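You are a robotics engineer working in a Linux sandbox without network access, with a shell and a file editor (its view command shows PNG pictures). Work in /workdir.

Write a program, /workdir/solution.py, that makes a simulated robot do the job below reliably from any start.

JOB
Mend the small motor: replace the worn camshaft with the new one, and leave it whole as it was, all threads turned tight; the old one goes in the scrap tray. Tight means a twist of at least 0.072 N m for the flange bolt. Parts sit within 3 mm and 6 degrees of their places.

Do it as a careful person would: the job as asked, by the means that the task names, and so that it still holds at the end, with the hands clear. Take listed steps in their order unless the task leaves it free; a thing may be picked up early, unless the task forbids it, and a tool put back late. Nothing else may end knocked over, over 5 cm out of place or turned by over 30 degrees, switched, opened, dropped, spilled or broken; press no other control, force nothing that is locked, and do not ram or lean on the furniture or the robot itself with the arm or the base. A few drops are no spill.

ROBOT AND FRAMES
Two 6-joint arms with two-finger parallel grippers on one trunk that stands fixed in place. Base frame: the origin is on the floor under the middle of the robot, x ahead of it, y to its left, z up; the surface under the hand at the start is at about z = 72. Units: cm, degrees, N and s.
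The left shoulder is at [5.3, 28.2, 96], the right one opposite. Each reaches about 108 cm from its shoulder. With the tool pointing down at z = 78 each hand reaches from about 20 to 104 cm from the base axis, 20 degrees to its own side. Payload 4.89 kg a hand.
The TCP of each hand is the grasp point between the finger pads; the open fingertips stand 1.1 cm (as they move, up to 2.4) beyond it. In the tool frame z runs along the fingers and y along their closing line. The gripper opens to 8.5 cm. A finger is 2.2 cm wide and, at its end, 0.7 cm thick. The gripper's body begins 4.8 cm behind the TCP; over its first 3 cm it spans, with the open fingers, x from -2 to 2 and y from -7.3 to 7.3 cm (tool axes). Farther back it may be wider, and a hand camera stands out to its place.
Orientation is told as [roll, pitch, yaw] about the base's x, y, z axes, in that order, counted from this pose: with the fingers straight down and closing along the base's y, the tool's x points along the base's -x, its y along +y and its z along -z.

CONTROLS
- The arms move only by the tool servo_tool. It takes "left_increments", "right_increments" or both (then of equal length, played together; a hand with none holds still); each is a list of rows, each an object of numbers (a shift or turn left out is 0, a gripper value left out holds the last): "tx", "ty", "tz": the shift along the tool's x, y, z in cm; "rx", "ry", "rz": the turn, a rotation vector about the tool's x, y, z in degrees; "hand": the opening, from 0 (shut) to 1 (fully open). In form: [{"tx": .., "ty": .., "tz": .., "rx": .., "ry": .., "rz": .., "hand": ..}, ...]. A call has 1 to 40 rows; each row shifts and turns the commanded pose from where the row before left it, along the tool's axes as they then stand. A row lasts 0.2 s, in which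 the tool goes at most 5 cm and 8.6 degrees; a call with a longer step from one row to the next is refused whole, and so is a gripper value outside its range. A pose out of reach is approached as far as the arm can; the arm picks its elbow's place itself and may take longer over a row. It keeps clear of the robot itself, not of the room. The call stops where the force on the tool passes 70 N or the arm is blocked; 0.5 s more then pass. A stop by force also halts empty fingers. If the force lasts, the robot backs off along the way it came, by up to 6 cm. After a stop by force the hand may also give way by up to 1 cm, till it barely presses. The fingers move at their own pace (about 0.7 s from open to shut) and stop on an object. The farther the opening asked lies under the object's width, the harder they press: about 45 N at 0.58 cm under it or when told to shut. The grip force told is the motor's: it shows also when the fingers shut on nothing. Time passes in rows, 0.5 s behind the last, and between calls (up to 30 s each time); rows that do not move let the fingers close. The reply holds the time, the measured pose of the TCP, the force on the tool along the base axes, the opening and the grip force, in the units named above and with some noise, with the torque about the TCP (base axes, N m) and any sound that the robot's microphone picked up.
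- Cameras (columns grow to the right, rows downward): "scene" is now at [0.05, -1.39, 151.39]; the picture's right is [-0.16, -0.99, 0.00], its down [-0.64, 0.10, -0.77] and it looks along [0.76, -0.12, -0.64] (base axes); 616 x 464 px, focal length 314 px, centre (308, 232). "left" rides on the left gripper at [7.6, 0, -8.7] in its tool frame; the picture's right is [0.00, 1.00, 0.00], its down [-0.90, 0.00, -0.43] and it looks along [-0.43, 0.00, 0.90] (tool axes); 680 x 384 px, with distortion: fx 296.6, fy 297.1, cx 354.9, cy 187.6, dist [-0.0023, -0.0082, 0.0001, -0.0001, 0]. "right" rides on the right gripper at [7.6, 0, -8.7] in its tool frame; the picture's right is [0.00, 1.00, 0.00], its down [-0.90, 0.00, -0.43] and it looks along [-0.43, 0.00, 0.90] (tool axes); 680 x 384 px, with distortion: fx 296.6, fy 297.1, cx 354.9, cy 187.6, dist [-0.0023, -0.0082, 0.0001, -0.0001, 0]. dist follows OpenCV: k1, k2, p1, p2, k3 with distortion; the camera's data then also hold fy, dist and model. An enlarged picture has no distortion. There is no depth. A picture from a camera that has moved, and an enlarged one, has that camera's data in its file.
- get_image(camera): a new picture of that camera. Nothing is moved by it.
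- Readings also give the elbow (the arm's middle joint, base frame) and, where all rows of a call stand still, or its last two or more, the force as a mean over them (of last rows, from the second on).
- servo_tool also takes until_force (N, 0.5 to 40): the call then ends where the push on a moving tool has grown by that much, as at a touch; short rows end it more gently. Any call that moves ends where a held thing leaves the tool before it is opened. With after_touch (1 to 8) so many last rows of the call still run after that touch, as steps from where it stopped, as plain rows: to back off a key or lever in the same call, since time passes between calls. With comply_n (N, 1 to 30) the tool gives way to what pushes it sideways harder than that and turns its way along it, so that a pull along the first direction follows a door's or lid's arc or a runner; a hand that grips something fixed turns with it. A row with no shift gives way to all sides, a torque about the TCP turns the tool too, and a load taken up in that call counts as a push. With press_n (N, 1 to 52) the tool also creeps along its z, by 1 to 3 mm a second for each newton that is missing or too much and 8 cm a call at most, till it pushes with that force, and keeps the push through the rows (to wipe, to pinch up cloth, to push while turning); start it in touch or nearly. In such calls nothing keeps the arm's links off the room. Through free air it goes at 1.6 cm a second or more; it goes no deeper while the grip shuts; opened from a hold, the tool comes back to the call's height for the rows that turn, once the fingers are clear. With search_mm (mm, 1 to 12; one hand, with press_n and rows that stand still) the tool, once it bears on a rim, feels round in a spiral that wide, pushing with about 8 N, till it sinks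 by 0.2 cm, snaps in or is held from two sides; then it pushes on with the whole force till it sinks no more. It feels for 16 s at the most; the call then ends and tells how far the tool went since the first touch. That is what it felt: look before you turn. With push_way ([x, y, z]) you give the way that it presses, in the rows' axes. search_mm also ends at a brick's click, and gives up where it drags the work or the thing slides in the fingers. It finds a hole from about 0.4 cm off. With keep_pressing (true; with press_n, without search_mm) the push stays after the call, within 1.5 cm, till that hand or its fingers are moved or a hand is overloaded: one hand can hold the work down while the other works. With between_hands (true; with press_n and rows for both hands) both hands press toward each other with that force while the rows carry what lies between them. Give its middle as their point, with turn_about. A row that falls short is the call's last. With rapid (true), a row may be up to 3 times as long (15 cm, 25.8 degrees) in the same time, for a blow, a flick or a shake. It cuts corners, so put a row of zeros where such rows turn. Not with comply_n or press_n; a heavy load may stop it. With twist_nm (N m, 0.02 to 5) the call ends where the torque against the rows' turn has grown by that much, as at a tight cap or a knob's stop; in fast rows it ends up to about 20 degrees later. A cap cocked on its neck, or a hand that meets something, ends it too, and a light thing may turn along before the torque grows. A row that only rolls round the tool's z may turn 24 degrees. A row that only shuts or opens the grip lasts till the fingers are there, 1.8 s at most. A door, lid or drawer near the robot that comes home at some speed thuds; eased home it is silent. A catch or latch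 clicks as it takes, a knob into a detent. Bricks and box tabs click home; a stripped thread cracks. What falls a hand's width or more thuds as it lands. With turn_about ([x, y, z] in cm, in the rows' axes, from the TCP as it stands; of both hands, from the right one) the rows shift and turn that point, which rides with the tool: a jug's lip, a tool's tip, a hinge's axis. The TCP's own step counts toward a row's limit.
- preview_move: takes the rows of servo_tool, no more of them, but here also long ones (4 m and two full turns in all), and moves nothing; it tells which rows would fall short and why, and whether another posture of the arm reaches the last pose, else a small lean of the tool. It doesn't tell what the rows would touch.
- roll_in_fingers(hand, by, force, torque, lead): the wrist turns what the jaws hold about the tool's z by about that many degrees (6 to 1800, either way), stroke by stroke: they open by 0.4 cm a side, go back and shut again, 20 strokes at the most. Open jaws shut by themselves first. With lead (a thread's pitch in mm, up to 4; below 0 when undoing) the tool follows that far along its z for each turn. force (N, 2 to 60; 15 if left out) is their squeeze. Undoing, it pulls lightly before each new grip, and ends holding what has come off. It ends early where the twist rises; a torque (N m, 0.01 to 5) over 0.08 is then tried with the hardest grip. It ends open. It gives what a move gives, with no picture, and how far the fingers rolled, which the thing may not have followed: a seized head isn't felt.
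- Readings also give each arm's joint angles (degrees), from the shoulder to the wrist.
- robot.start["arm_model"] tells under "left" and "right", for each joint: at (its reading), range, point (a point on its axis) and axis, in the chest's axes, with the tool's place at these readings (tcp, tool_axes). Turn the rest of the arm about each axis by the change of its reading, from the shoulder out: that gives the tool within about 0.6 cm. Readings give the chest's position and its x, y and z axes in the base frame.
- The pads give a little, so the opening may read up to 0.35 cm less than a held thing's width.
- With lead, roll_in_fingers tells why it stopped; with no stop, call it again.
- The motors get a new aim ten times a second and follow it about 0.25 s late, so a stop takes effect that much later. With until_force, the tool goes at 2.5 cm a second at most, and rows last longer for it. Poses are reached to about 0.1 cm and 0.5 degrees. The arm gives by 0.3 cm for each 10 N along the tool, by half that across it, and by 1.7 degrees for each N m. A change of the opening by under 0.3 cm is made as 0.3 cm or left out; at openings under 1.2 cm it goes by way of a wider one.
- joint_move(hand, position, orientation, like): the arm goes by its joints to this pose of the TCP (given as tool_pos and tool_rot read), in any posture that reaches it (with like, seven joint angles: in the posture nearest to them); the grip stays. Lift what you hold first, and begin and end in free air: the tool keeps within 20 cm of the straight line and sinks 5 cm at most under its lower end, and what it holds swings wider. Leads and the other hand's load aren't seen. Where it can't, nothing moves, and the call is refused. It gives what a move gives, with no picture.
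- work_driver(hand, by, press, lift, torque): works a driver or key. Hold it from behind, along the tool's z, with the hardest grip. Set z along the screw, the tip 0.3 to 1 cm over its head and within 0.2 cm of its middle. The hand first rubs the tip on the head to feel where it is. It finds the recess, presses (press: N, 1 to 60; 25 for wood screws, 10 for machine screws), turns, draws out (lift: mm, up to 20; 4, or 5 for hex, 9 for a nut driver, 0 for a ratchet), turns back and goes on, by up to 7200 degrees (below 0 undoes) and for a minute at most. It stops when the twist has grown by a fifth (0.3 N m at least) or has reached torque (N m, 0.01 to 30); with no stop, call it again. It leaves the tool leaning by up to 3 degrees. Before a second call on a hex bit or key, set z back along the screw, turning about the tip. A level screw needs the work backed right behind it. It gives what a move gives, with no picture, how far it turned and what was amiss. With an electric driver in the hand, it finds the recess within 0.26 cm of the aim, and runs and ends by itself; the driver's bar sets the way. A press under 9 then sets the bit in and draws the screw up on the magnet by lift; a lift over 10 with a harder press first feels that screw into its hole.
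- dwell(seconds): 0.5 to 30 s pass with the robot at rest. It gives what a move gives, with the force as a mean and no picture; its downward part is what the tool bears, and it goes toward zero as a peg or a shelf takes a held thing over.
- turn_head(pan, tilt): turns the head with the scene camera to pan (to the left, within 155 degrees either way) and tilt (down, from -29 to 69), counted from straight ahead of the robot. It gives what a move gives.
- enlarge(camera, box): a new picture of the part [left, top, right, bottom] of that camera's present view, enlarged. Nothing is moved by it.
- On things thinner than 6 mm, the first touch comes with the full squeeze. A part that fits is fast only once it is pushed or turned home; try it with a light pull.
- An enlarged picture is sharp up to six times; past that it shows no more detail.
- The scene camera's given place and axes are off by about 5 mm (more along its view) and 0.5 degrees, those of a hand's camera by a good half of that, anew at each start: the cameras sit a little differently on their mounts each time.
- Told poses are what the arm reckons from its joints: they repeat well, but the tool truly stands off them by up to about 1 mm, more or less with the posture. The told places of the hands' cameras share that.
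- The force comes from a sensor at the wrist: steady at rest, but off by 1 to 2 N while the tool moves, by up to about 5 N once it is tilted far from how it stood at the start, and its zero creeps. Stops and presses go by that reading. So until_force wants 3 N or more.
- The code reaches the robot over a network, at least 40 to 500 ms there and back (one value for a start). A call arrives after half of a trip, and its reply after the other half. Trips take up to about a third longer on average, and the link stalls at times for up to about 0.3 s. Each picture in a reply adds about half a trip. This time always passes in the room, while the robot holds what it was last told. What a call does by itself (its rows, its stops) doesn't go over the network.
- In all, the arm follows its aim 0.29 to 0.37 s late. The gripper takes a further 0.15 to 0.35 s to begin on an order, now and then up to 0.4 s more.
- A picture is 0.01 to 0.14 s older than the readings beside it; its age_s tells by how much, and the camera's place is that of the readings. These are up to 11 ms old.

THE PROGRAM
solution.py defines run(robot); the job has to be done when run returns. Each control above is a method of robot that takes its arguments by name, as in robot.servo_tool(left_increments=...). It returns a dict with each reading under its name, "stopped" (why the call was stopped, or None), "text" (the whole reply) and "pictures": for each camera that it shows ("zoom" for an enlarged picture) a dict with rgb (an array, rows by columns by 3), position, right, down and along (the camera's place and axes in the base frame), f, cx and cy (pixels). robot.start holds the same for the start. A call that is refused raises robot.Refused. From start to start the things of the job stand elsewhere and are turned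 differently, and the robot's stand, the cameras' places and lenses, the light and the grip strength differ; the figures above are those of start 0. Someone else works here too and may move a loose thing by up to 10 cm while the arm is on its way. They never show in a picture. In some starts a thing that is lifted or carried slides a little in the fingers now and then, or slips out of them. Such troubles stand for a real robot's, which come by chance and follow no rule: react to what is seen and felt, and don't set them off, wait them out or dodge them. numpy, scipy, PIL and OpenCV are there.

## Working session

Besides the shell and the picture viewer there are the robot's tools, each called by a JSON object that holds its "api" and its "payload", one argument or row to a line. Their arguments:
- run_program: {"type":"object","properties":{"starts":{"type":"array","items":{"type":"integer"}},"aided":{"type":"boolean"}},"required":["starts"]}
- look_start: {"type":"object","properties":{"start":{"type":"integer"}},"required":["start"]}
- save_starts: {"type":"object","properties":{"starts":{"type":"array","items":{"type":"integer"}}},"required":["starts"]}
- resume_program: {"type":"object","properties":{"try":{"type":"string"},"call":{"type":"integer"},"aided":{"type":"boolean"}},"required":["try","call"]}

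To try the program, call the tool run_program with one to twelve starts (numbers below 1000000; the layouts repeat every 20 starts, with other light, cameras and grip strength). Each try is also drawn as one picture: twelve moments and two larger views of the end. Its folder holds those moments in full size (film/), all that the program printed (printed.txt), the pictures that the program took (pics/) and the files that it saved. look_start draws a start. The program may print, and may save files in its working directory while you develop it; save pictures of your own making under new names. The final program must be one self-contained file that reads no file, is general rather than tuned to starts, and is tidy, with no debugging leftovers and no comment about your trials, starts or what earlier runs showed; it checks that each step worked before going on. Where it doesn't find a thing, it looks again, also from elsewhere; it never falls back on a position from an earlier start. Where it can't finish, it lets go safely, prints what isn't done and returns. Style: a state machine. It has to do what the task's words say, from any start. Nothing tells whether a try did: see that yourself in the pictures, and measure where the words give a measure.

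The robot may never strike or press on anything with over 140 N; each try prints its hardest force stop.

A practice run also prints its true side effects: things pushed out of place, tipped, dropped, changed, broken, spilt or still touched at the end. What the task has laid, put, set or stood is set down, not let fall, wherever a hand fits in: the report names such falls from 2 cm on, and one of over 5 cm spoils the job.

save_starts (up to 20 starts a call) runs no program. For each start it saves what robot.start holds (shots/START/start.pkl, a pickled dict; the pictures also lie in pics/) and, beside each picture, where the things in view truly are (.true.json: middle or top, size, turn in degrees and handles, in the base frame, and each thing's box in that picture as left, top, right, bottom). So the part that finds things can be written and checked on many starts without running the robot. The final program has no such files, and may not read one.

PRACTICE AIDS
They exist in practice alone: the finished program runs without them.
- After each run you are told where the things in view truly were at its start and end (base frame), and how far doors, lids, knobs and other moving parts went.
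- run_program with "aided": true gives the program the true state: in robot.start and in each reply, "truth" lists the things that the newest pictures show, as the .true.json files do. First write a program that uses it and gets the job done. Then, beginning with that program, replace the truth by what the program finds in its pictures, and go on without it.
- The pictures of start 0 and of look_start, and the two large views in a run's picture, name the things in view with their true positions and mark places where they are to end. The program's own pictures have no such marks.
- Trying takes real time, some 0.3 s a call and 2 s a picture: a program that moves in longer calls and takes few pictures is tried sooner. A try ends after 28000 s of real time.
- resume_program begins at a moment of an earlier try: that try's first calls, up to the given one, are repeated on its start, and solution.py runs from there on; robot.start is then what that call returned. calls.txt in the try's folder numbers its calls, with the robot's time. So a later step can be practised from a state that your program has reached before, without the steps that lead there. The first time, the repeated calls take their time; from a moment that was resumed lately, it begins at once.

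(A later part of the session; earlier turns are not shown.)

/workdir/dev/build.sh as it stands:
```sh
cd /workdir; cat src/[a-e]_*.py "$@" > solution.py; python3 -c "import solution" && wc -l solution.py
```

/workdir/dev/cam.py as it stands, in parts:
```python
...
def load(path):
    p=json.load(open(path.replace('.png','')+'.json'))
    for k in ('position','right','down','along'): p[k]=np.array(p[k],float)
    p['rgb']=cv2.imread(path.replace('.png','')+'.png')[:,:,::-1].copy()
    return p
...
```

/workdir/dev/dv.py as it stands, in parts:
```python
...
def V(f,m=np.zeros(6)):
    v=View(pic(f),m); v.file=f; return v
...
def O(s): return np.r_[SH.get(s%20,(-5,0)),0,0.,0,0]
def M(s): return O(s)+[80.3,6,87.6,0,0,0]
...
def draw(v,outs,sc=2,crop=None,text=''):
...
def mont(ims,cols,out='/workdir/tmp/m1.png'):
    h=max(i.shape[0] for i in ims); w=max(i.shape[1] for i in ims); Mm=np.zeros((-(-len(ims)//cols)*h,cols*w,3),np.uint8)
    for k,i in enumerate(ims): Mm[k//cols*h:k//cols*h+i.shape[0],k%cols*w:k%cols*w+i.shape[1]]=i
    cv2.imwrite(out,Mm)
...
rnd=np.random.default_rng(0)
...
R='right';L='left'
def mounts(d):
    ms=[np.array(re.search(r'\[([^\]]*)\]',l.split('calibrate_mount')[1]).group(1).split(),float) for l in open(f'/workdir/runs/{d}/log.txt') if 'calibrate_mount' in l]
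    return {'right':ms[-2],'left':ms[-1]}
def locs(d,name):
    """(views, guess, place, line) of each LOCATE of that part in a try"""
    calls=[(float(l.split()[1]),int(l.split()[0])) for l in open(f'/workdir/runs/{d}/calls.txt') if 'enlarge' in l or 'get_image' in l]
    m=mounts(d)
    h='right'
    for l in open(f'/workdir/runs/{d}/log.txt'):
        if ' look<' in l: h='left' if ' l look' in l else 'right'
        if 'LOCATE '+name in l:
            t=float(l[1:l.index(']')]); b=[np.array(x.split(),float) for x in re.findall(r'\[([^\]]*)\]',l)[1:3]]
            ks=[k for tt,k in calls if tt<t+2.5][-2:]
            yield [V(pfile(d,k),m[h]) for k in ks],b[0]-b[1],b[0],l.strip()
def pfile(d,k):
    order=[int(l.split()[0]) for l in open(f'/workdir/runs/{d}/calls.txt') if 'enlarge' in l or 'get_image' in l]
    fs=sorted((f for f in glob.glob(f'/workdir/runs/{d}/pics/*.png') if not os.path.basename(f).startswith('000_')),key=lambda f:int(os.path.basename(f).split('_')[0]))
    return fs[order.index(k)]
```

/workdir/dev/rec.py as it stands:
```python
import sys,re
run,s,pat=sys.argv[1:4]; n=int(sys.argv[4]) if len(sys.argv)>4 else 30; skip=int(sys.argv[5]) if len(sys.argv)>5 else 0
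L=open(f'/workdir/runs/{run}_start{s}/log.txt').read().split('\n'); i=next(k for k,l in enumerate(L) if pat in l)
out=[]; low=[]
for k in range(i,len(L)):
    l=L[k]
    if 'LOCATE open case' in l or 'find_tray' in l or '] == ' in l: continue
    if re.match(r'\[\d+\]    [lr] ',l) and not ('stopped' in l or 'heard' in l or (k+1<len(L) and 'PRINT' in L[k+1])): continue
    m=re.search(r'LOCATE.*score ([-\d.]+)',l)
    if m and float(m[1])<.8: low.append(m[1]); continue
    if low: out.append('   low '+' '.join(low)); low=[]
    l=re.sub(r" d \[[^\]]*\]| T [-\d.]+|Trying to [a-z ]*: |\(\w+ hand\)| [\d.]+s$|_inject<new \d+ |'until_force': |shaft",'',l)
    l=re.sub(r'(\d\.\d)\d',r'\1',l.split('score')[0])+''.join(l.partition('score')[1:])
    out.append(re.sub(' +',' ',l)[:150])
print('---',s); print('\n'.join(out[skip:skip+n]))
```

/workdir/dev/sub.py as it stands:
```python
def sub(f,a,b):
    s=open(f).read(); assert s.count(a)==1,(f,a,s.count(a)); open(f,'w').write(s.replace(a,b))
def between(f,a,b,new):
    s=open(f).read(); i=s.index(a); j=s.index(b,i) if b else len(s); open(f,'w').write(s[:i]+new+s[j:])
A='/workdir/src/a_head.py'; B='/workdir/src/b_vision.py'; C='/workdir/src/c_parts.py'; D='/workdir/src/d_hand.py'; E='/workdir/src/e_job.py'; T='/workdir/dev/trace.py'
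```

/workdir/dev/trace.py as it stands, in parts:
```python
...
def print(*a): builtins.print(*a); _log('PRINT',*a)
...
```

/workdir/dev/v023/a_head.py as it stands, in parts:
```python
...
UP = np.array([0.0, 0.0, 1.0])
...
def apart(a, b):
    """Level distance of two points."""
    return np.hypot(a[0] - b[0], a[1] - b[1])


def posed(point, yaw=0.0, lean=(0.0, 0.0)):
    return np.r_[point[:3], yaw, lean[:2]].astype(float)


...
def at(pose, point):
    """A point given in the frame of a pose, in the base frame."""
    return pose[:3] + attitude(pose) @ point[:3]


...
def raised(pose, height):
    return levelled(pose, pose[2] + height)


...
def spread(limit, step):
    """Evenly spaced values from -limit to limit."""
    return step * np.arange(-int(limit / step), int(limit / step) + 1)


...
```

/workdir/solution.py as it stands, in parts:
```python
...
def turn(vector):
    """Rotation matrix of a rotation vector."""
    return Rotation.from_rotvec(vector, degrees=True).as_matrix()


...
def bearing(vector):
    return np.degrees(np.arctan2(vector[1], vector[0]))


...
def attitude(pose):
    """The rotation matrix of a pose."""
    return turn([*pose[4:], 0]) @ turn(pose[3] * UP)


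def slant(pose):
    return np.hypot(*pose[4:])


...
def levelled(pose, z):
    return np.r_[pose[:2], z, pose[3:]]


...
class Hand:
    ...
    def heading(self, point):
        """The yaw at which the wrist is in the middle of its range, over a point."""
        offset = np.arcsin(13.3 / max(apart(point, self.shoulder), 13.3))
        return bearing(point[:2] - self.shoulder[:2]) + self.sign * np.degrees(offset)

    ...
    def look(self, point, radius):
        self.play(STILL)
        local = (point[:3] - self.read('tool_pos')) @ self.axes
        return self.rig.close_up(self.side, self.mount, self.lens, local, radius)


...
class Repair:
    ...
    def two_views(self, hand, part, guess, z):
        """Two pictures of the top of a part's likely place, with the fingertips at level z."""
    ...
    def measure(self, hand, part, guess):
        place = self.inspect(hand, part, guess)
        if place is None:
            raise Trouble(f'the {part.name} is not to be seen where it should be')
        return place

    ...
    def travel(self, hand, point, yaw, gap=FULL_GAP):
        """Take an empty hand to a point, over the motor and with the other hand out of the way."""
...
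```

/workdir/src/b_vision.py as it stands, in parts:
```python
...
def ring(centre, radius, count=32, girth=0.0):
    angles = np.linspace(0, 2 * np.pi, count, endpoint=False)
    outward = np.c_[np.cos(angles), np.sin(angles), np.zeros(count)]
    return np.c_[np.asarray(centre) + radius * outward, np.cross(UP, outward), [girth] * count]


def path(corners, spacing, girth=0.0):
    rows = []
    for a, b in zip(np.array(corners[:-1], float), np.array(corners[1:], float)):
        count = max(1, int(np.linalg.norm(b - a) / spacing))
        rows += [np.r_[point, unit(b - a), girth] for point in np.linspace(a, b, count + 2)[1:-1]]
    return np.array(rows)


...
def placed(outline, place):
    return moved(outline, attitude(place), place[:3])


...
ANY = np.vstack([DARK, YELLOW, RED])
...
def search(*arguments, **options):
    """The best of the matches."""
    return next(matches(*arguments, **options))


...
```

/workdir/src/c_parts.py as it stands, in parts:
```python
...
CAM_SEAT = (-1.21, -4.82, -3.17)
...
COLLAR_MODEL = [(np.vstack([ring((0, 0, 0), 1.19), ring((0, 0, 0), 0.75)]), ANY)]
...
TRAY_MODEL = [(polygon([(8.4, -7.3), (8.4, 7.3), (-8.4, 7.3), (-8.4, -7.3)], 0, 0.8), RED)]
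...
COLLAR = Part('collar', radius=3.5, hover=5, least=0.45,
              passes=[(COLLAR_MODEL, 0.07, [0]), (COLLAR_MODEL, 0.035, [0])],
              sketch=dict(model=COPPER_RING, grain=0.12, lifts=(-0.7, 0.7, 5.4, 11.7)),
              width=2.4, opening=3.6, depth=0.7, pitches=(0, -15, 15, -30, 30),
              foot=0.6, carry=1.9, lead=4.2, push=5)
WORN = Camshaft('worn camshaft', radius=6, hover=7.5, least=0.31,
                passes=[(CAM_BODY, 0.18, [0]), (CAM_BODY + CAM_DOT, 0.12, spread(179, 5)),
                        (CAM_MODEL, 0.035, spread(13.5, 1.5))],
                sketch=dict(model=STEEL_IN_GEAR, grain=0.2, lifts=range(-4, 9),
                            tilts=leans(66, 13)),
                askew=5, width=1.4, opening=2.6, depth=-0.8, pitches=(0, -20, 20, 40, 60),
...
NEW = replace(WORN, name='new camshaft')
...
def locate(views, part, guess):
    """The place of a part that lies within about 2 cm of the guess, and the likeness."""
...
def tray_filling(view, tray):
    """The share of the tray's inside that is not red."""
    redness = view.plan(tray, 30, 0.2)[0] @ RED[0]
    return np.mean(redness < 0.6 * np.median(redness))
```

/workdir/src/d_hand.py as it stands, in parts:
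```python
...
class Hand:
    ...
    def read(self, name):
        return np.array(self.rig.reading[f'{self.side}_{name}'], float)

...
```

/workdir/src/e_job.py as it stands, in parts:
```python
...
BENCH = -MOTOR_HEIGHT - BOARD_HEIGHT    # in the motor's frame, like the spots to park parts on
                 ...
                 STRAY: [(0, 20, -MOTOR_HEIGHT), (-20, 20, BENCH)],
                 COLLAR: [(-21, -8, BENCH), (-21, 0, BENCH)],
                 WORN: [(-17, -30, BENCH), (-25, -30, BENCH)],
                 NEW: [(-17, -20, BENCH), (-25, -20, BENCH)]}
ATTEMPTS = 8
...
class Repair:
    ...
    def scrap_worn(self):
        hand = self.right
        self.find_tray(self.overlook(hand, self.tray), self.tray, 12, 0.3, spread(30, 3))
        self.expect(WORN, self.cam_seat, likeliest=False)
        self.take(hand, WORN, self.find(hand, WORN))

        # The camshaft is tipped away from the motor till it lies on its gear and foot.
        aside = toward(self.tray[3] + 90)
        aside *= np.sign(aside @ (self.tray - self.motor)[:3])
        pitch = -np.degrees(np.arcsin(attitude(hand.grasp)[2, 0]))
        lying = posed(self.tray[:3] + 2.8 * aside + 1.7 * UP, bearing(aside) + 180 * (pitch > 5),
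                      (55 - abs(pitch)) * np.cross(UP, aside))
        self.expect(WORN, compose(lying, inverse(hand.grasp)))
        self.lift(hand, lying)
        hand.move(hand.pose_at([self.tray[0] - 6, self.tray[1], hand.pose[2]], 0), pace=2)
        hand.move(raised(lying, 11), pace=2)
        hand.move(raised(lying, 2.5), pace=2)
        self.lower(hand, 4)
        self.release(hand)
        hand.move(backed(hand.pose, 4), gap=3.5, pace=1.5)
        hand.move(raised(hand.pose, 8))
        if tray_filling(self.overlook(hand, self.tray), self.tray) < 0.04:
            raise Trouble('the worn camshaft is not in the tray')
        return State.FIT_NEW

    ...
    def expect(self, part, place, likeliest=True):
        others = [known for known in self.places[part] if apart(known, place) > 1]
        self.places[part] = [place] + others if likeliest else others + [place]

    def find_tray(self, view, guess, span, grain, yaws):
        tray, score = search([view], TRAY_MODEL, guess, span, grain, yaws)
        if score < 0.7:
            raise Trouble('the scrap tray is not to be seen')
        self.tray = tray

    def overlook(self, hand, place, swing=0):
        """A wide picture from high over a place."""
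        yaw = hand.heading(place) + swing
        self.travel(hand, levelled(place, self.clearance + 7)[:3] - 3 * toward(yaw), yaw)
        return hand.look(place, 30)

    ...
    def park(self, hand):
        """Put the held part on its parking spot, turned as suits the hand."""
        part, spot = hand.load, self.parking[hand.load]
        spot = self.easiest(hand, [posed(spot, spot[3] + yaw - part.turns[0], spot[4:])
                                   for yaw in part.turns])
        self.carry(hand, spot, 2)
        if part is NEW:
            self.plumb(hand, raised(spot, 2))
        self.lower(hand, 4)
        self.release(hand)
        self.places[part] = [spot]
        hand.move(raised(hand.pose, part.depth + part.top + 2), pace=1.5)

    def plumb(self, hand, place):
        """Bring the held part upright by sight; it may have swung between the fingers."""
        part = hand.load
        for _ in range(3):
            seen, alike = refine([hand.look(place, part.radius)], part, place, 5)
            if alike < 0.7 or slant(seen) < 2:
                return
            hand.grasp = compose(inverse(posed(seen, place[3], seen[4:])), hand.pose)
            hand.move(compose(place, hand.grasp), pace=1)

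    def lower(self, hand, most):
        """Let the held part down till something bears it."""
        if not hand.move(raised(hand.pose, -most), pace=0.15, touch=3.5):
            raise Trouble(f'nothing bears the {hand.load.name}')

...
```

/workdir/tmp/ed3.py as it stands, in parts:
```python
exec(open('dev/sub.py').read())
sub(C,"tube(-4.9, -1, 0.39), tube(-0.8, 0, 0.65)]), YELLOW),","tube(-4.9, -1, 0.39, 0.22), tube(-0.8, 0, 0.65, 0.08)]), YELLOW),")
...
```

```bash
cd /workdir; python3 dev/rec.py 024 43 "ARM scrap" 40; python3 dev/rec.py 024 40 "ARM fit_new" 62
```

```text
--- 43
[574] ARM scrap_worn 26.1
[590] LOCATE worn cam [74.0 1.2 84.5 76.3 0 0] score 1.76 err[-0.02 0.05 0.1 0.35] tilt 0
[590] GRIP [74.1 1.3 85.3 76.4 0 0] pitch -0 room 1.6 stretch 71.4
[600] SEARCH likeness [74.0 1.1 84.5 76.3 0 0] score 0.44 
[612] INJECT
[615] r move<scrap_worn 14 [78.9 -18.0 94.9] [15.7 0.1 -0.1] F [0.3 0.3 0] gap 3.3 heard: thud
[615] PRINT the worn cam slipped out of the fingers.
   low 0.35 0.57 0.54 0.50
[720] LOCATE worn cam [81.6 -22.3 77.1 -0.2 57.8 21.0] score 1.42 err[0.07 0 -0.09 -44.28] tilt 63
[740] LOCATE worn cam [81.6 -22.3 77.2 -0.2 59.4 20.6] score 1.39 err[0.1 0 0.09 -44.28] tilt 63
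[740] GRIP [82.3 -23.9 77.4 115.9 24.3 1] pitch 40 room 1.3 stretch 66.3
[773] r move<lower 27 [86.1 -25.9 78.2] [90 14.8 -0.1] F [0.2 0.2 0.3] gap 1.3 {3.5} stopped in row 20 : force
[786] tray_filling [0.1]
[786] ARM fit_new 25.1
[799] SEARCH fit_new [75 4.7 84.4 -0.2 0 0] score 0.99 
[812] LOCATE new cam [70.4 -17.4 80.3 9.4 0 0] score 1.91 err[-0.02 0.05 0.12 -0.54] tilt 0
[812] GRIP [70.5 -17.5 81.1 9.5 0 0] pitch -0 room 4.8 stretch 58.9
[823] SEARCH likeness [70.3 -17.4 80.3 9.4 0 0] score 0.49 
[835] INJECT
[838] r move<carry 11 [73.0 -3.7 94.8] [57.4 -0.2 0.2] F [-0.4 0.5 0.7] gap 3.3 
[838] PRINT the new cam slipped out of the fingers.
[855] SEARCH fit_new [74.9 4.7 84.4 -0.3 0 0] score 0.99 
   low 0.27
[886] LOCATE new cam [77.2 -13.6 77.2 -0.3 -45.7 2.5] score 1.12 err[-0.15 -1.46 -0.72 6.69] tilt 128
[904] LOCATE new cam [77.2 -13.6 77.2 -0.3 -40.2 6.0] score 1.47 err[-0.2 -1.34 -0.77 6.69] tilt 128
[915] LOCATE new cam [77.2 -13.6 77.2 -0.3 -40.8 6.4] score 1.41 err[-0.25 -1.36 -0.77 6.69] tilt 128
[915] GRIP [77.7 -12.2 78 -115.2 -5.4 -12.9] pitch 40 room 1.1 stretch 62.5
[932] r grip<take 1 [77.6 -12.1 77.9] [-114.9 -5.5 -12.9] F [0.3 0 1.9] gap 2.2 
[932] PRINT the fingers have missed the new cam.
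[953] SEARCH fit_new [74.9 4.7 84.4 -0.2 0 0] score 0.99 
[966] LOCATE new cam [77.5 -13.6 77.1 -0.3 -43.3 6.5] score 1.27 err[-0.2 -1.28 -0.82 5.69] tilt 128
[966] GRIP [77.7 -11.7 77.8 -93.4 16.8 4.8] pitch 60 room 0.7 stretch 66.6
[982] r grip<take 1 [77.6 -11.7 77.8] [-93.9 17 4.8] F [-1.7 1.7 1.5] gap 2.2 
[982] PRINT the fingers have missed the new cam.
[1002] SEARCH fit_new [74.9 4.8 84.4 -0.2 0 0] score 1.00 
[1015] LOCATE new cam [77.6 -13.7 77.3 -0.3 -41.6 4.6] score 1.36 err[-0.15 -1.33 -0.69 4.69] tilt 128
[1015] GRIP [78.1 -12.3 78 -114.6 -6 -14.5] pitch 40 room 0.9 stretch 62.3
[1031] r grip<take 1 [78.0 -12.3 77.9] [-115 -6.1 -14] F [0.6 -1.2 1.2] gap 2.2 
[1031] PRINT the fingers have missed the new cam.
[1052] SEARCH fit_new [74.9 4.7 84.4 -0.3 0 0] score 0.99 
--- 40
[735] ARM fit_new 26.8
[748] SEARCH fit_new [79.9 4.6 84.4 0.2 0 0] score 1.00 
[762] LOCATE new cam [75.5 -17.5 80.2 10.2 0 0] score 1.88 err[0.03 -0.08 0.03 0.22] tilt 0
[777] LOCATE new cam [75.5 -17.5 80.2 10.1 0 0] score 1.91 err[0.03 -0.07 0.04 0.16] tilt 0
[777] GRIP [75.5 -17.6 81.1 10.2 0 0] pitch -0 room 4.7 stretch 63.6
[788] SEARCH likeness [75.4 -17.5 80.2 10.1 0 0] score 0.48 
[800] INJECT
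[803] r move<carry 12 [78.5 -2.1 94.8] [65.4 -0.4 -0] F [-0.3 -0.3 0.3] gap 3.3 
[803] PRINT the new cam slipped out of the fingers.
[820] SEARCH fit_new [79.9 4.6 84.4 0.2 0 0] score 0.99 
   low 0.37 0.38
[865] LOCATE new cam [73.6 -10.0 76.7 0.2 45.5 -39.0] score 1.45 err[0.05 0.03 -0.16 -82.75] tilt 63
[881] LOCATE new cam [73.5 -10.1 76.8 0.2 46.8 -39.5] score 1.42 err[-0.06 -0.03 -0.02 -82.75] tilt 63
[881] GRIP [72.6 -11.5 76.9 56.6 12.2 -19.2] pitch 40 room 2.4 stretch 52.4
[911] REFINE [62.3 -14.5 80.3 365.5 -0.7 17.2] score 1.45 err[-0.34 -0.01 0.19 -0.5] tilt 2
[915] REFINE [62.1 -14.6 80.7 367.5 -0.6 12.4] score 1.35 err[-0.6 -0.09 0.53 1.52] tilt 19
[919] REFINE [62.0 -14.5 80.2 366.5 2.7 -3.3] score 1.40 err[-0.7 -0 0.3 0.52] tilt 31
[925] r move<lower 27 [60.5 -14.5 78.8] [0.3 -1.5 13.6] F [0 0.2 0.2] gap 1.4 {3.5} stopped in row 17 : force
   low 0.40
[970] LOCATE new cam [62.4 -14.1 75.2 0.2 -6.7 -61.3] score 1.37 err[0.05 -0.12 -0.08 -31.75] tilt 63
[990] LOCATE new cam [62.3 -14.0 75.3 0.2 -5.1 -61.2] score 1.44 err[0.01 0.01 0.01 -31.75] tilt 63
[990] GRIP [60.7 -14 75.4 -1.5 -5.1 -21.2] pitch 40 room 7.0 stretch 43.2
[1014] REFINE [62.1 -14.6 80.5 12.5 -0.5 19.2] score 1.42 err[-0.32 -0.03 0.3 -1.48] tilt 1
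[1019] REFINE [61.7 -14.5 81.7 8.4 0.2 14.2] score 1.07 err[-1.1 0.11 1.51 -6.59] tilt 20
[1023] REFINE [62.3 -14.6 79.6 11.9 -0.3 -6.6] score 1.44 err[-0.92 -0.02 0.66 -5.02] tilt 35
[1029] r move<lower 27 [60.9 -14.6 78.8] [-0 0.2 12.9] F [0 0.5 0.5] gap 1.3 {3.5} stopped in row 14 : force
   low 0.66
[1073] LOCATE new cam [65.0 -14.6 75.2 0.2 2 -61.3] score 1.33 err[-0 -0.03 -0.1 -27.75] tilt 63
[1094] LOCATE new cam [65.2 -14.7 75.1 0.2 0.5 -58.8] score 1.30 err[0.14 -0.09 -0.23 -27.75] tilt 63
[1094] GRIP [63.6 -14.7 75.3 0.3 0.4 -18.8] pitch 40 room 5.1 stretch 44.9
[1121] REFINE [62.2 -14.5 80.2 10.6 -0.2 14.4] score 1.22 err[-0.36 0.04 -0.13 -2.4] tilt 4
[1125] REFINE [62.0 -14.5 81.3 11.1 0.6 9.6] score 1.40 err[-0.64 0.03 0.87 -1.9] tilt 18
[1129] REFINE [62.1 -14.7 79.8 10.1 -1.7 1.1] score 1.45 err[-0.69 -0.08 0.18 -4.88] tilt 28
[1136] r move<lower 27 [60.6 -14.5 78.6] [-0.3 1.3 15] F [-0.3 0.5 0.6] gap 1.3 {3.5} stopped in row 18 : force
   low 0.54
[1178] LOCATE new cam [62.1 -14.3 75.2 0.2 0.8 -62.1] score 1.35 err[0.05 -0.01 -0.05 -30.75] tilt 63
[1198] LOCATE new cam [62.1 -14.3 75.2 0.2 -1.7 -61.4] score 1.36 err[-0.02 -0.12 -0.05 -30.75] tilt 63
[1198] PRINT the new cam cannot be taken squarely.
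[1216] SEARCH fit_new [79.9 4.6 84.4 0.2 0 0] score 0.99 
[1232] LOCATE new cam [62.1 -14.3 75.3 0.2 0.0 -62.3] score 1.48 err[0.04 -0.03 0.01 -30.75] tilt 63
[1232] GRIP [60.5 -14.3 75.4 0.2 -0.1 -22.3] pitch 40 room 7.6 stretch 41.3
[1257] REFINE [62.2 -14.6 80.5 10.9 -0.7 20.6] score 1.55 err[-0.43 -0.06 0.21 -2.07] tilt 1
[1261] REFINE [61.8 -14.5 80.8 10.9 -0.8 5.7] score 1.38 err[-0.77 0.01 0.72 -3.07] tilt 21
[1264] REFINE [62.1 -14.6 80.1 11.3 0.1 -0.9] score 1.61 err[-0.71 -0.07 0.35 -2.69] tilt 27
[1269] r move<lower 27 [61.0 -14.6 78.8] [-0.2 1.4 13.9] F [0.4 0.2 0] gap 1.3 {3.5} stopped in row 15 : force
   low 0.35
[1310] LOCATE new cam [63.1 -19.0 75.2 0.2 48.0 -37.2] score 1.33 err[-0.05 -0.09 -0.09 43.25] tilt 63
[1331] LOCATE new cam [63.1 -19.0 75.3 0.2 47.1 -39.8] score 1.36 err[0.06 -0.13 0 43.25] tilt 63
[1331] GRIP [62.2 -20.4 75.4 56.5 12.4 -19.5] pitch 40 room 4.6 stretch 38.8
[1357] REFINE [62.5 -14.6 80.1 194.9 -1.3 15.8] score 0.92 err[-0.01 -0.16 -0.01 -57.05] tilt 2
[1361] REFINE [61.8 -14.6 80.9 191.9 3.3 12.5] score 1.06 err[-0.53 -0.09 0.54 -61.07] tilt 17
[1365] REFINE [62.2 -14.5 80.2 190.3 -2.1 0.2] score 0.93 err[-0.52 -0.08 0.3 -63.68] tilt 30
[1371] r move<lower 27 [60.3 -14.5 78.6] [-0.1 0.8 11.2] F [-0.1 0.1 0.4] gap 1.4 {3.5} stopped in row 16 : force
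   low 0.44
[1416] LOCATE new cam [63.4 -14.4 75.2 0.2 0.8 -62.1] score 1.37 err[-0.02 -0 -0.03 98.25] tilt 63
[1436] LOCATE new cam [63.3 -14.4 75.3 0.2 -0.3 -61.5] score 1.48 err[-0.06 -0.04 -0.01 98.25] tilt 63
[1436] GRIP [61.7 -14.4 75.4 0 -0.5 -21.6] pitch 40 room 6.5 stretch 42.7
[1462] REFINE [62.5 -14.6 80.5 -170.1 0.2 19.8] score 0.98 err[-0.11 -0.13 0.37 -63.11] tilt 1
[1467] REFINE [61.8 -14.5 80.7 -167.5 0.1 10.9] score 1.10 err[-0.6 -0.05 0.75 -61.54] tilt 21
[1471] REFINE [61.9 -14.5 80.0 -172.7 1.3 -7.8] score 1.15 err[-0.63 -0.01 0.35 -68.77] tilt 32
[1476] r move<lower 27 [60.7 -14.6 79.0] [-0 -1.3 17.2] F [0.2 0.4 1] gap 1.4 {3.5} stopped in row 15 : force
   low 0.32 0.51 0.53 0.60 0.67
```

```bash
cd /workdir && for f in runs/0{15,23,24}_*/log.txt; do awk -v f=${f:5:11} '/GRIP/{p=$(NF-4); if(s) print f,s; s=""} /REFINE/{if(!s) s="pitch " p ":"; gsub(/\]/,"",$8); s=s sprintf(" (%.0f,%.0f s%s true %s)",$7,$8,$10,$NF)} END{if(s) print f,s}' $f; done; grep -h -A3 "GRIP.*pitch [-1-9]" runs/015_*/log.txt | grep -c GRIP; python3 dev/rec.py 024 40 "ARM fit_collar" 12
```

```text
023_start40 pitch 40: (0,16 s0.34 true 0) (0,13 s0.43 true 16) (-1,1 s0.38 true 28)
023_start40 pitch 40: (-9,5 s0.30 true 0) (-3,13 s0.41 true 11) (-1,3 s0.50 true 21)
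023_start40 pitch 40: (-1,2 s0.29 true 0) (2,13 s0.27 true 2) (0,14 s0.46 true 15)
023_start40 pitch 40: (-1,-0 s0.41 true 1)
023_start42 pitch -20: (2,-4 s0.34 true 1) (4,-6 s0.25 true 5) (-3,7 s0.38 true 12)
024_start40 pitch 40: (-1,17 s1.45 true 2) (-1,12 s1.35 true 19) (3,-3 s1.40 true 31)
024_start40 pitch 40: (-1,19 s1.42 true 1) (0,14 s1.07 true 20) (-0,-7 s1.44 true 35)
024_start40 pitch 40: (-0,14 s1.22 true 4) (1,10 s1.40 true 18) (-2,1 s1.45 true 28)
024_start40 pitch 40: (-1,21 s1.55 true 1) (-1,6 s1.38 true 21) (0,-1 s1.61 true 27)
024_start40 pitch 40: (-1,16 s0.92 true 2) (3,13 s1.06 true 17) (-2,0 s0.93 true 30)
024_start40 pitch 40: (0,20 s0.98 true 1) (0,11 s1.10 true 21) (1,-8 s1.15 true 32)
024_start40 pitch 60: (-1,-6 s1.27 true 4) (1,1 s1.36 true 2)
024_start45 pitch 60: (-2,1 s1.05 true 1) (-5,-10 s0.79 true 3) (5,4 s1.14 true 10)
0
--- 40
[1777] ARM fit_collar 33.9
[1792] LOCATE new cam [79.0 1.1 84.4 76.3 0 0] score 1.73 err[-0.02 -0.08 -0.01 -0.63] tilt 1
[1813] LOCATE collar [58.0 -2.5 72.5 30 0 0] score 2.05 err[0.02 -0.08 -0.06 0] tilt 0
[1813] GRIP [58 -2.6 71.8 30 0 0] pitch -0 room 5.9 stretch 54.0
[1820] SEARCH likeness [58.0 -2.5 72.5 30 0 0] score 0.95 
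[1831] INJECT
[1834] r move<carry 14 [77.6 0.8 88.9] [72.9 0.2 0] F [-0.1 -0.2 0.1] gap 4.4 
[1834] PRINT the collar slipped out of the fingers.
[1850] LOCATE new cam [79.1 1.1 84.5 77.5 0 0] score 1.83 err[0.03 -0.1 0.07 0.5] tilt 0
   low 0.60 0.46 0.60
[1898] LOCATE collar [79.2 0.8 86.3 0.2 0 0] score 0.87 err[2.48 -1.4 7.86 0] tilt 0
[1908] LOCATE collar [79.1 1.0 87.2 0.2 0 0] score 0.89 err[2.38 -1.14 8.78 0] tilt 0
```

```bash
cd /workdir && for s in 45 52 55; do n=$(grep -n "not home" runs/024_start$s/log.txt | head -1 | cut -d: -f1); echo "-- $s"; head -$n runs/024_start$s/log.txt | grep -E "LOCATE new|GRIP|held_place|stopped|PRINT" | tail -7 | sed 's/ d \[[^]]*\]//; s/  */ /g' | cut -c1-175; done
```

```text
-- 45
[1075] r look<held_place 2 [73.99 1.23 85.27] [-103.8 -0.6 -0.2] F [-0.3 1 -0.4] T -0.01 gap 1.4 
[1075] SEARCH held_place [73.99 1.18 84.85 74.12 -0.39 -0.32] score 0.13 err[-0 -0.03 0.42 -1.88] tilt 0
[1098] r move<feel_in 5 [73.98 1.48 85.21] [-104 -0.5 -0.5] F [1.5 -1.5 0.4] T -0.01 gap 1.4 {'until_force': 6} stopped in row 4 (right hand): force
[1100] r look<held_place 2 [73.99 1.49 85.21] [-104.1 -0.6 -0.5] F [2.5 -3.2 0.4] T 0.0 gap 1.4 
[1100] SEARCH held_place [74.06 1.54 84.63 76.92 -0.36 -0.63] score 0.10 err[0.08 0.23 0.2 -5.08] tilt 2
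[1117] LOCATE new camshaft [74.01 1.3 84.47 83.06 0 0] score 1.76 err[-0.09 0.1 0.04 1.06] tilt 0 4.5s
[1117] PRINT Trying to fit the new camshaft: the new camshaft is not home in its seat.
-- 52
[860] r look<held_place 2 [74.1 1.3 86.56] [76.5 -0.3 -0] F [-0.6 -0.5 -1.5] T 0.02 gap 1.41 
[860] SEARCH held_place [74.09 1.15 85.85 74.41 -0.27 0.17] score 0.36 err[-0.01 -0.15 0.12 -2.59] tilt 1
[884] r move<feel_in 4 [73.78 1.07 85.24] [77.9 -0.1 -1.4] F [0.5 0.3 -0.1] T 0.02 gap 1.41 {'until_force': 6} stopped in row 4 (right hand): force
[885] r look<held_place 2 [73.77 1.05 85.24] [77.8 -0.1 -1.5] F [0.2 0.4 -1.3] T 0.02 gap 1.41 
[885] SEARCH held_place [73.79 1 84.47 75.81 0.18 -1.06] score 0.32 err[-0.08 -0.1 0.04 -8.19] tilt 3
[901] LOCATE new camshaft [74.08 1.27 84.52 83.53 0 0] score 1.75 err[-0.02 0.07 0.09 -0.47] tilt 0 4.5s
[901] PRINT Trying to fit the new camshaft: the new camshaft is not home in its seat.
-- 55
[1039] LOCATE new camshaft [71.42 -18.32 79.91 24.99 0 0] score 1.92 err[0.02 -0.02 0.08 -1.01] tilt 0 4.4s
[1039] GRIP [71.4 -18.3 80.7 25 0 0] pitch -0 room 1.5 stretch 59.4
[1076] r move<feel_in 29 [74.14 -3.87 85.3] [75.7 -0.2 0] F [0.3 0.1 0.4] T 0.02 gap 1.41 {'until_force': 6} stopped in row 28 (right hand): force
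[1078] r look<held_place 2 [74.14 -3.87 85.3] [75.7 -0.2 0] F [0.9 -0.3 0.3] T 0.03 gap 1.41 
[1078] SEARCH held_place [74.1 -3.91 84.58 77.49 -0.22 -0.05] score 0.31 err[0 -0.11 0.15 -3.51] tilt 0
[1096] LOCATE new camshaft [74.12 -3.78 84.46 80.54 0 0] score 1.71 err[0.02 0.02 0.03 -0.46] tilt 0 4.6s
[1096] PRINT Trying to fit the new camshaft: the new camshaft is not home in its seat.
```

```bash
cd /workdir && python3 - <<'E'
exec(open('dev/dv.py').read())
n=0
for f in sorted(glob.glob('runs/0*_start*/log.txt')):
    if int(f[5:8])<12: continue
    s=int(re.search(r'start(\d+)',f)[1]); L=open(f).read().split('\n'); n+=1
    for k,l in enumerate(L):
        if 'SEARCH find_tray' in l:
            p=np.array(re.findall(r'\[([^\]]*)\]',l)[1].split(),float)
            if apart(p,O(s)+[91.5,-23.2,0,0,0,0])>2: print(f[5:-8],'tray',p[:4])
        if 'no longer' in l and 'stray' not in l and 'worn' not in l:
            a=[x for x in L[:k] if 'LOCATE' in x][-1]; nm=a.split()[2]; b=[x for x in L[k:] if 'LOCATE '+nm in x][:1]
            print(f[5:-8],l.split('to ')[1][:25],'|',re.findall(r'err\[[^\]]*\]',a+''.join(b)))
print(n)
E
grep -l "no longer" runs/01[236]_*/printed.txt | xargs grep "no longer" | cut -c1-130
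```

```text
015_start40 tray [ 88.65 -23.4   76.7   -4.  ]
015_start44 fit the new camshaft: the | ['err[-0.28 0.03 0.6 -0.14]', 'err[-0.01 -0.04 0.16 -10.71]']
015_start45 fit the new camshaft: the | ['err[-12.23 -8.82 5.02 13.86]']
015_start46 fit the new camshaft: the | ['err[-0.08 -0.17 0.7 -111.75]', 'err[-0.04 -0.21 0.31 -119.76]']
015_start46 fit the new camshaft: the | ['err[-0.04 -0.21 0.31 -119.76]', 'err[-0.02 -0.2 0.32 13.05]']
015_start46 fit the new camshaft: the | ['err[-0.02 -0.2 0.32 13.05]']
021_start62 tray [ 84.75 -22.05  76.7   -1.  ]
022_start62 tray [ 84.75 -22.05  76.7   -1.  ]
023_start40 tray [ 89.25 -22.8   76.7   -1.  ]
024_start40 tray [ 88.65 -23.4   76.7   -4.  ]
024_start41 put the thrust collar bac | ['err[-0.08 -0.05 -0.03 0]', 'err[-1.13 -7.17 1.52 0]']
74
Trying to put the thrust collar back: the collar is no longer where it was.
```

```bash
cd /workdir && cat > tmp/ed.py <<'EOF'
exec(open('dev/sub.py').read())
between(E,"    def plumb(","    def lower(","")
sub(E,"""        if part is NEW:
            self.plumb(hand, raised(spot, 2))
""","")
sub(E,"""                 COLLAR: [(-21, -8, BENCH), (-21, 0, BENCH)],
                 WORN: [(-17, -30, BENCH), (-25, -30, BENCH)],
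                 NEW: [(-17, -20, BENCH), (-25, -20, BENCH)]}""","""                 COLLAR: [(-19, -19, BENCH), (-25, -22, BENCH)],
                 WORN: [(-18, -33, BENCH), (-26, -34, BENCH)],
                 NEW: [(-21, -5, BENCH), (-24, 3, BENCH)]}""")
sub(E,"""        self.find_tray(self.overlook(hand, self.tray), self.tray, 12, 0.3, spread(30, 3))
        self.expect(WORN,""","""        self.look_into_tray()
        self.expect(WORN,""")
sub(E,"if tray_filling(self.overlook(hand, self.tray), self.tray) < 0.04:","if self.look_into_tray() < 0.04:")
sub(E,"    def overlook(",'''    def look_into_tray(self):
        """Find the tray anew.  Returns how full it is."""
        view = self.overlook(self.right, self.tray)
        self.find_tray(view, self.tray, 12, 0.3, spread(30, 3))
        return tray_filling(view, self.tray)

    def overlook(''')
EOF
python3 tmp/ed.py; grep -h "SEARCH find_tray" runs/024_*/log.txt | sed 's/.*score //' | sort -n | head -8 | tr '\n' ' '
python3 - <<'E'
exec(open('dev/dv.py').read())
for d in sorted(glob.glob('runs/024_*')):
    d=d[5:]; L=open(f'runs/{d}/log.txt').read().split('\n'); k=max(i for i,l in enumerate(L) if 'tray_filling' in l); t=float(L[k][1:L[k].index(']')])
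    tr=np.array(re.findall(r'\[([^\]]*)\]',[l for l in L[:k] if 'find_tray' in l][-1])[1].split(),float)
    c=[int(l.split()[0]) for l in open(f'runs/{d}/calls.txt') if 'get_image' in l and float(l.split()[1])<t+2][-1]
    v=V(pfile(d,c),mounts(d)['right']); p,s=search([v],TRAY_MODEL,tr,12,.3,spread(30,3)); print(d,(p-tr)[:4],round(s,2),round(tray_filling(v,p),2))
E
for s in 45 55; do python3 dev/rec.py 024 $s "collar slipped" 14; done
```

```text
0.87  0.93  0.93  0.93  0.93  0.94  0.94  0.94  024_start40 [0.3 0.  0.  0. ] 0.99 0.16
024_start41 [0.3 0.  0.  0. ] 0.99 0.17
024_start43 [0.3 0.  0.  0. ] 0.99 0.19
024_start45 [0. 0. 0. 0.] 0.99 0.11
024_start52 [-0.3  0.   0.   0. ] 0.99 0.2
024_start53 [0. 0. 0. 0.] 0.99 0.2
024_start55 [0. 0. 0. 0.] 0.98 0.19
024_start59 [ 0.  0.  0. -3.] 0.99 0.19
024_start60 [0. 0. 0. 0.] 0.99 0.2
024_start61 [0.  0.3 0.  0. ] 0.98 0.2
--- 45
[1272] PRINT the collar slipped out of the fingers.
[1289] LOCATE new cam [74 1.2 84.4 75.9 0 0] score 1.84 err[-0.1 0.08 0.02 0.99] tilt 0
   low 0.17
[1332] LOCATE collar [57.6 -2.7 72.5 -0.0 0 0] score 2.11 err[-0.07 0.07 -0.02 0] tilt 0
[1344] LOCATE collar [57.6 -2.7 72.6 -0.0 0 0] score 2.11 err[-0.07 0.06 0.03 0] tilt 0
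[1344] GRIP [57.6 -2.7 71.9 -0 0 0] pitch -0 room 3.8 stretch 53.5
[1360] SEARCH likeness [57.6 -2.7 72.6 -0.0 0 0] score 0.96 
[1365] r move<take 7 [57.6 -2.6 71.9] [-0.2 -0.1 0.1] F [-0.5 0.7 0.2] gap 3.6 {3} stopped in row 7 : force
[1386] r move<feel_in 26 [74 1.2 84.7] [76.5 -0 0.4] F [-0.5 0.6 -0.4] gap 2.4 {5} stopped in row 26 : force
[1388] SEARCH held_place [73.9 1.2 85.3 74.1 0 0] score 0.58 err[-0.03 -0.03 0.06 0] tilt 1
   low 0.77
[1404] PRINT the collar is not to be seen where it should be.
[1419] LOCATE new cam [74 1.2 84.5 78.4 0 0] score 1.61 err[-0.1 0.07 0.09 2.41] tilt 0
[1436] LOCATE collar [73.9 1.3 85.3 75.8 0 0] score 1.12 err[-0.16 0.1 -0 0] tilt 0
--- 55
[679] PRINT the collar slipped out of the fingers.
   low 0.71
[726] LOCATE collar [73.3 -7.2 84.9 -0.1 0 0] score 1.84 err[0.02 -0 -0.27 0] tilt 15
[739] LOCATE collar [73.3 -7.1 84.9 -0.1 0 0] score 1.73 err[0.03 0.01 -0.27 0] tilt 15
[739] GRIP [73.3 -7.2 84.2 -0.1 0 0] pitch -0 room -0.5 stretch 66.3
[747] r move<approach 14 [73.4 -7.2 86.9] [-0.1 0.1 0.1] F [-0.1 -0.6 1.4] gap 3.6 {8} stopped in row 14 : force
[747] PRINT something is in the way of the right hand.
[775] LOCATE collar [73.3 -7.1 84.9 -0.1 0 0] score 1.73 err[0.07 0.06 -0.27 0] tilt 14
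[775] GRIP [73.4 -6.5 84.5 89.9 15 -0] pitch -15 room -0.4 stretch 63.5
[785] SEARCH likeness [73.3 -7.1 84.9 -0.1 0 0] score 0.58 
[789] r move<take 6 [73.3 -6.5 84.9] [89.9 14.9 -0] F [-0.3 -0.7 1] gap 3.6 {3} stopped in row 4 : force
[808] r move<lower 27 [55.3 -6.2 72.7] [29.9 7.9 -13.5] F [0.1 0 0.4] gap 2.3 {3.5} stopped in row 16 : force
[833] LOCATE worn cam [74.1 -3.7 84.4 76.3 0 0] score 1.66 err[0.01 0.02 0.01 0.38] tilt 0
[833] GRIP [74.1 -3.8 85.2 76.4 0 0] pitch -0 room 1.5 stretch 68.8
```

```bash
cd /workdir && mkdir -p tmp/keep/col && cat > tmp/t6.py <<'E'
exec(open('dev/dv.py').read())
import shutil
out=[]
for d in sorted(glob.glob('runs/024_*')):
    d=d[5:]; s=int(d.split('start')[1]); seat=posed(at(M(s),CAM_SEAT)+.89*UP)
    for name in ('collar','new'):
        for vs,g,p,l in locs(d,name):
            m=re.search(r'score ([-\d.]+) (?:err\[([^\]]*)\] tilt (\d+))?',l)
            e=np.array(m[2].split(),float)[:3] if m[2] else np.ones(3)*99; true=p[:3]-e
            if name=='new':
                if np.linalg.norm(true-seat[:3])>1.2 or np.linalg.norm((g-seat)[:3])>1.2: continue
                kind='bare'; g=seat
            elif np.linalg.norm((g-seat)[:3])<1: kind='seated' if np.linalg.norm(true-seat[:3])<.5 else 'bare'
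            else: kind='loose' if np.linalg.norm(true-g[:3])<2 else 'none'
            fs=[]
            for v in vs:
                f=v.file; h='/workdir/tmp/keep/col/'+d[-2:]+'_'+os.path.basename(f); shutil.copy(f,h); shutil.copy(f[:-3]+'json',h[:-3]+'json'); fs.append(h)
            out.append(dict(d=d,kind=kind,name=name,files=fs,m=mounts(d)['right'],g=g,p=p,s=float(m[1]),true=true,t=l[:7]))
pickle.dump(out,open('tmp/cols.pkl','wb')); print(Counter(o['kind'] for o in out))
S=sorted([o for o in out if o['kind']=='seated'],key=lambda o:o['s']); print([o['s'] for o in S])
ims=[]
for o in S[:3]+S[-1:]+[o for o in out if o['kind']=='bare'][:2]:
    for f in o['files']:
        v=V(f,o['m']); p=o['p'] if o['kind']=='seated' else o['g']; ims.append(draw(v,[ring(p[:3],2,4)]+[placed(ol,p) for ol,_ in COLLAR_MODEL],crop=200,text='%s %.2f z%.2f'%(o['kind'],o['s'],p[2])))
mont(ims,6)
E
python3 tmp/t6.py
```

```text
Counter({'none': 80, 'bare': 34, 'loose': 29, 'seated': 20})
[0.77, 1.12, 1.15, 1.15, 1.16, 1.18, 1.23, 1.24, 1.24, 1.24, 1.25, 1.25, 1.27, 1.28, 1.29, 1.3, 1.3, 1.31, 1.34, 1.36]
```

View /workdir/tmp/m1.png

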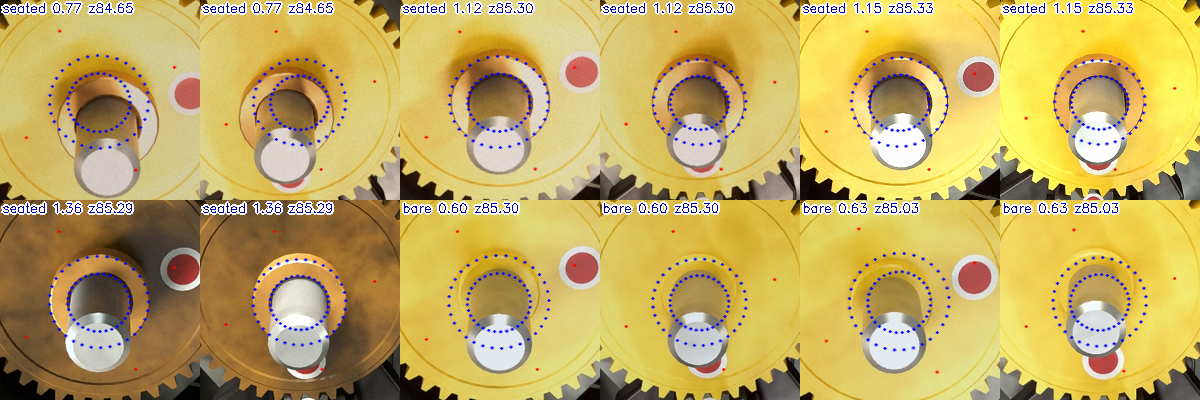

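```bash
cd /workdir && cat > tmp/t7.py <<'E'
exec(open('dev/dv.py').read())
C=pickle.load(open('tmp/cols.pkl','rb'))
for o in C: o['vs']=[V(f,o['m']) for f in o['files']]
def mk(n): return [(np.vstack([ring((0,0,0),1.19),ring((0,0,0),.75),ring((0,0,-.58),1.2,n)]),ANY)]
for n,ps in (('now',COLLAR.passes),('low16',[(mk(16),.07,[0]),(mk(16),.035,[0])]),('low32',[(mk(32),.07,[0]),(mk(32),.035,[0])]),('coarse32',[(mk(32),.07,[0]),(COLLAR_MODEL,.035,[0])]),('g05',[(COLLAR_MODEL,.05,[0]),(COLLAR_MODEL,.03,[0])])):
    P=replace(COLLAR,passes=ps,least=1); R=defaultdict(list)
    for o in C:
        for k in range(3 if o['kind']=='seated' else 1):
            p,s=locate(o['vs'],P,o['g']+np.r_[rnd.uniform(-.15,.15,3)*(k>0),0,0,0]); R[o['kind']].append((s,np.linalg.norm(p[:3]-o['true'])))
    g=lambda k,i:np.sort([r[i] for r in R[k]]).round(2)
    print(f'{n:9s} seated',g('seated',0)[:4],'e',g('seated',1)[-3:],'loose',g('loose',0)[:4],'e',g('loose',1)[-4:],'bare',g('bare',0)[-2:],'none',g('none',0)[-3:])
E
time python3 tmp/t7.py
```

```text
now       seated [0.33 0.51 0.51 0.51] e [0.19 0.19 0.88] loose [0.34 0.36 0.39 0.59] e [0.31 0.39 0.48 1.47] bare [0.82 0.86] none [0.87 0.92 0.93]
low16     seated [0.38 0.38 0.39 0.4 ] e [0.83 0.83 0.83] loose [0.32 0.35 0.43 0.53] e [0.27 0.28 0.91 1.65] bare [0.77 0.78] none [0.85 0.87 0.89]
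low32     seated [0.38 0.39 0.4  0.4 ] e [0.81 0.83 0.83] loose [0.33 0.39 0.43 0.5 ] e [0.27 0.32 0.49 0.86] bare [0.7  0.74] none [0.81 0.84 0.89]
coarse32  seated [0.32 0.33 0.34 0.35] e [0.82 0.83 0.84] loose [0.32 0.37 0.43 0.59] e [0.3  0.32 0.63 0.96] bare [0.82 0.82] none [0.87 0.92 0.92]
g05       seated [0.53 0.53 0.53 0.53] e [0.19 0.19 0.19] loose [0.22 0.35 0.43 0.58] e [0.29 0.3  0.48 1.45] bare [0.65 0.83] none [0.89 0.92 0.94]
real	2m34.693s
user	2m33.973s
sys	0m0.860s
```

```bash
cd /workdir && python3 - <<'E'
exec(open('dev/sub.py').read())
sub(C,"passes=[(COLLAR_MODEL, 0.07, [0]), (COLLAR_MODEL, 0.035, [0])]","passes=[(COLLAR_MODEL, 0.05, [0]), (COLLAR_MODEL, 0.03, [0])]")
exec(open('dev/dv.py').read())
Cs=pickle.load(open('tmp/cols.pkl','rb')); r=[]
for o in Cs:
    if o['kind'] in('bare','none'):
        p,s=locate([V(f,o['m']) for f in o['files']],COLLAR,o['g']); r.append((round(s,2),o['kind'],o['name'],o['d'][-2:],o['t'],o['s'],p[:3].round(1).tolist(),o['true'].round(1).tolist()))
for x in sorted(r,reverse=True)[:12]: print(*x)
E
```

```text
2.08 none collar 53 [1167]  2.06 [56.7, -2.2, 72.6] [-42.3, -101.2, -26.3]
2.04 none collar 53 [1155]  2.06 [56.7, -2.2, 72.7] [-42.3, -101.2, -26.3]
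1.99 none collar 61 [926] L 1.94 [49.7, 4.0, 72.6] [-49.3, -95.0, -26.4]
1.93 none collar 59 [1145]  1.89 [46.5, -0.9, 72.6] [-52.5, -99.9, -26.5]
1.85 bare collar 41 [1167]  1.92 [66.9, 6.1, 84.9] [67.0, 6.1, 85.1]
1.45 bare new 41 [1152]  1.77 [67.0, 6.0, 84.7] [69.1, 6.2, 84.4]
1.19 bare new 45 [1419]  1.61 [74.0, 1.3, 85.2] [74.1, 1.2, 84.4]
0.85 bare new 59 [944] L 1.88 [69.2, -3.6, 84.2] [69.1, -3.8, 84.4]
0.84 none collar 40 [2070]  0.84 [72.9, 12.6, 84.0] [76.8, 2.2, 78.5]
0.84 bare new 60 [1501]  1.82 [79.3, 1.4, 84.2] [79.1, 1.2, 84.4]
0.84 bare new 60 [1484]  1.88 [79.2, 1.2, 84.8] [79.1, 1.2, 84.4]
0.82 none collar 40 [1986]  0.87 [72.9, 12.7, 83.8] [-26.0, -86.4, -15.2]
```

```bash
cd /workdir && cat > tmp/ed.py <<'EOF'
exec(open('dev/sub.py').read())
between(E,"    def two_views(","    def measure(",'''    def two_views(self, hand, part, guess, z, swing=0):
        """Two pictures of the top of a part's likely place, with the fingertips at level z."""
        yaw = bearing(-attitude(guess)[:, 2]) if slant(guess) > 20 else hand.heading(guess)
        gap, views = max(part.opening, 0.7 * part.radius), []
        for side in (-50, 50):
            self.travel(hand, levelled(guess, z), yaw + swing + side, gap)
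            views.append(hand.look(guess, part.radius))
        return views

    def inspect(self, hand, part, guess):
        """The place of a part near the guess; None if it does not show, from two sides in turn."""
        obstacles = self.obstacles(part)
        for swing in (0, 35):
            for _ in range(3):
                z = guess[2] + part.hover
                if np.any((apart(obstacles.T, guess) < 10) & (obstacles[:, 2] > z - 1)):
                    z = max(z, self.clearance)
                place, alike = locate(self.two_views(hand, part, guess, z, swing), part, guess)
                if alike < 1:
                    break
                if apart(place, guess) < 1.2 and slant(place - guess) < 3:
                    return place
                guess = place
        return None

''')
EOF
python3 tmp/ed.py; sh dev/build.sh; awk 'length>100' solution.py; python3 -m pyflakes solution.py 2>&1 | head; mkdir -p dev/v025; cp src/*.py dev/v025/; rm -rf runs/024_*/pics
```

```text
1354 solution.py
python3.13: No module named pyflakes
```

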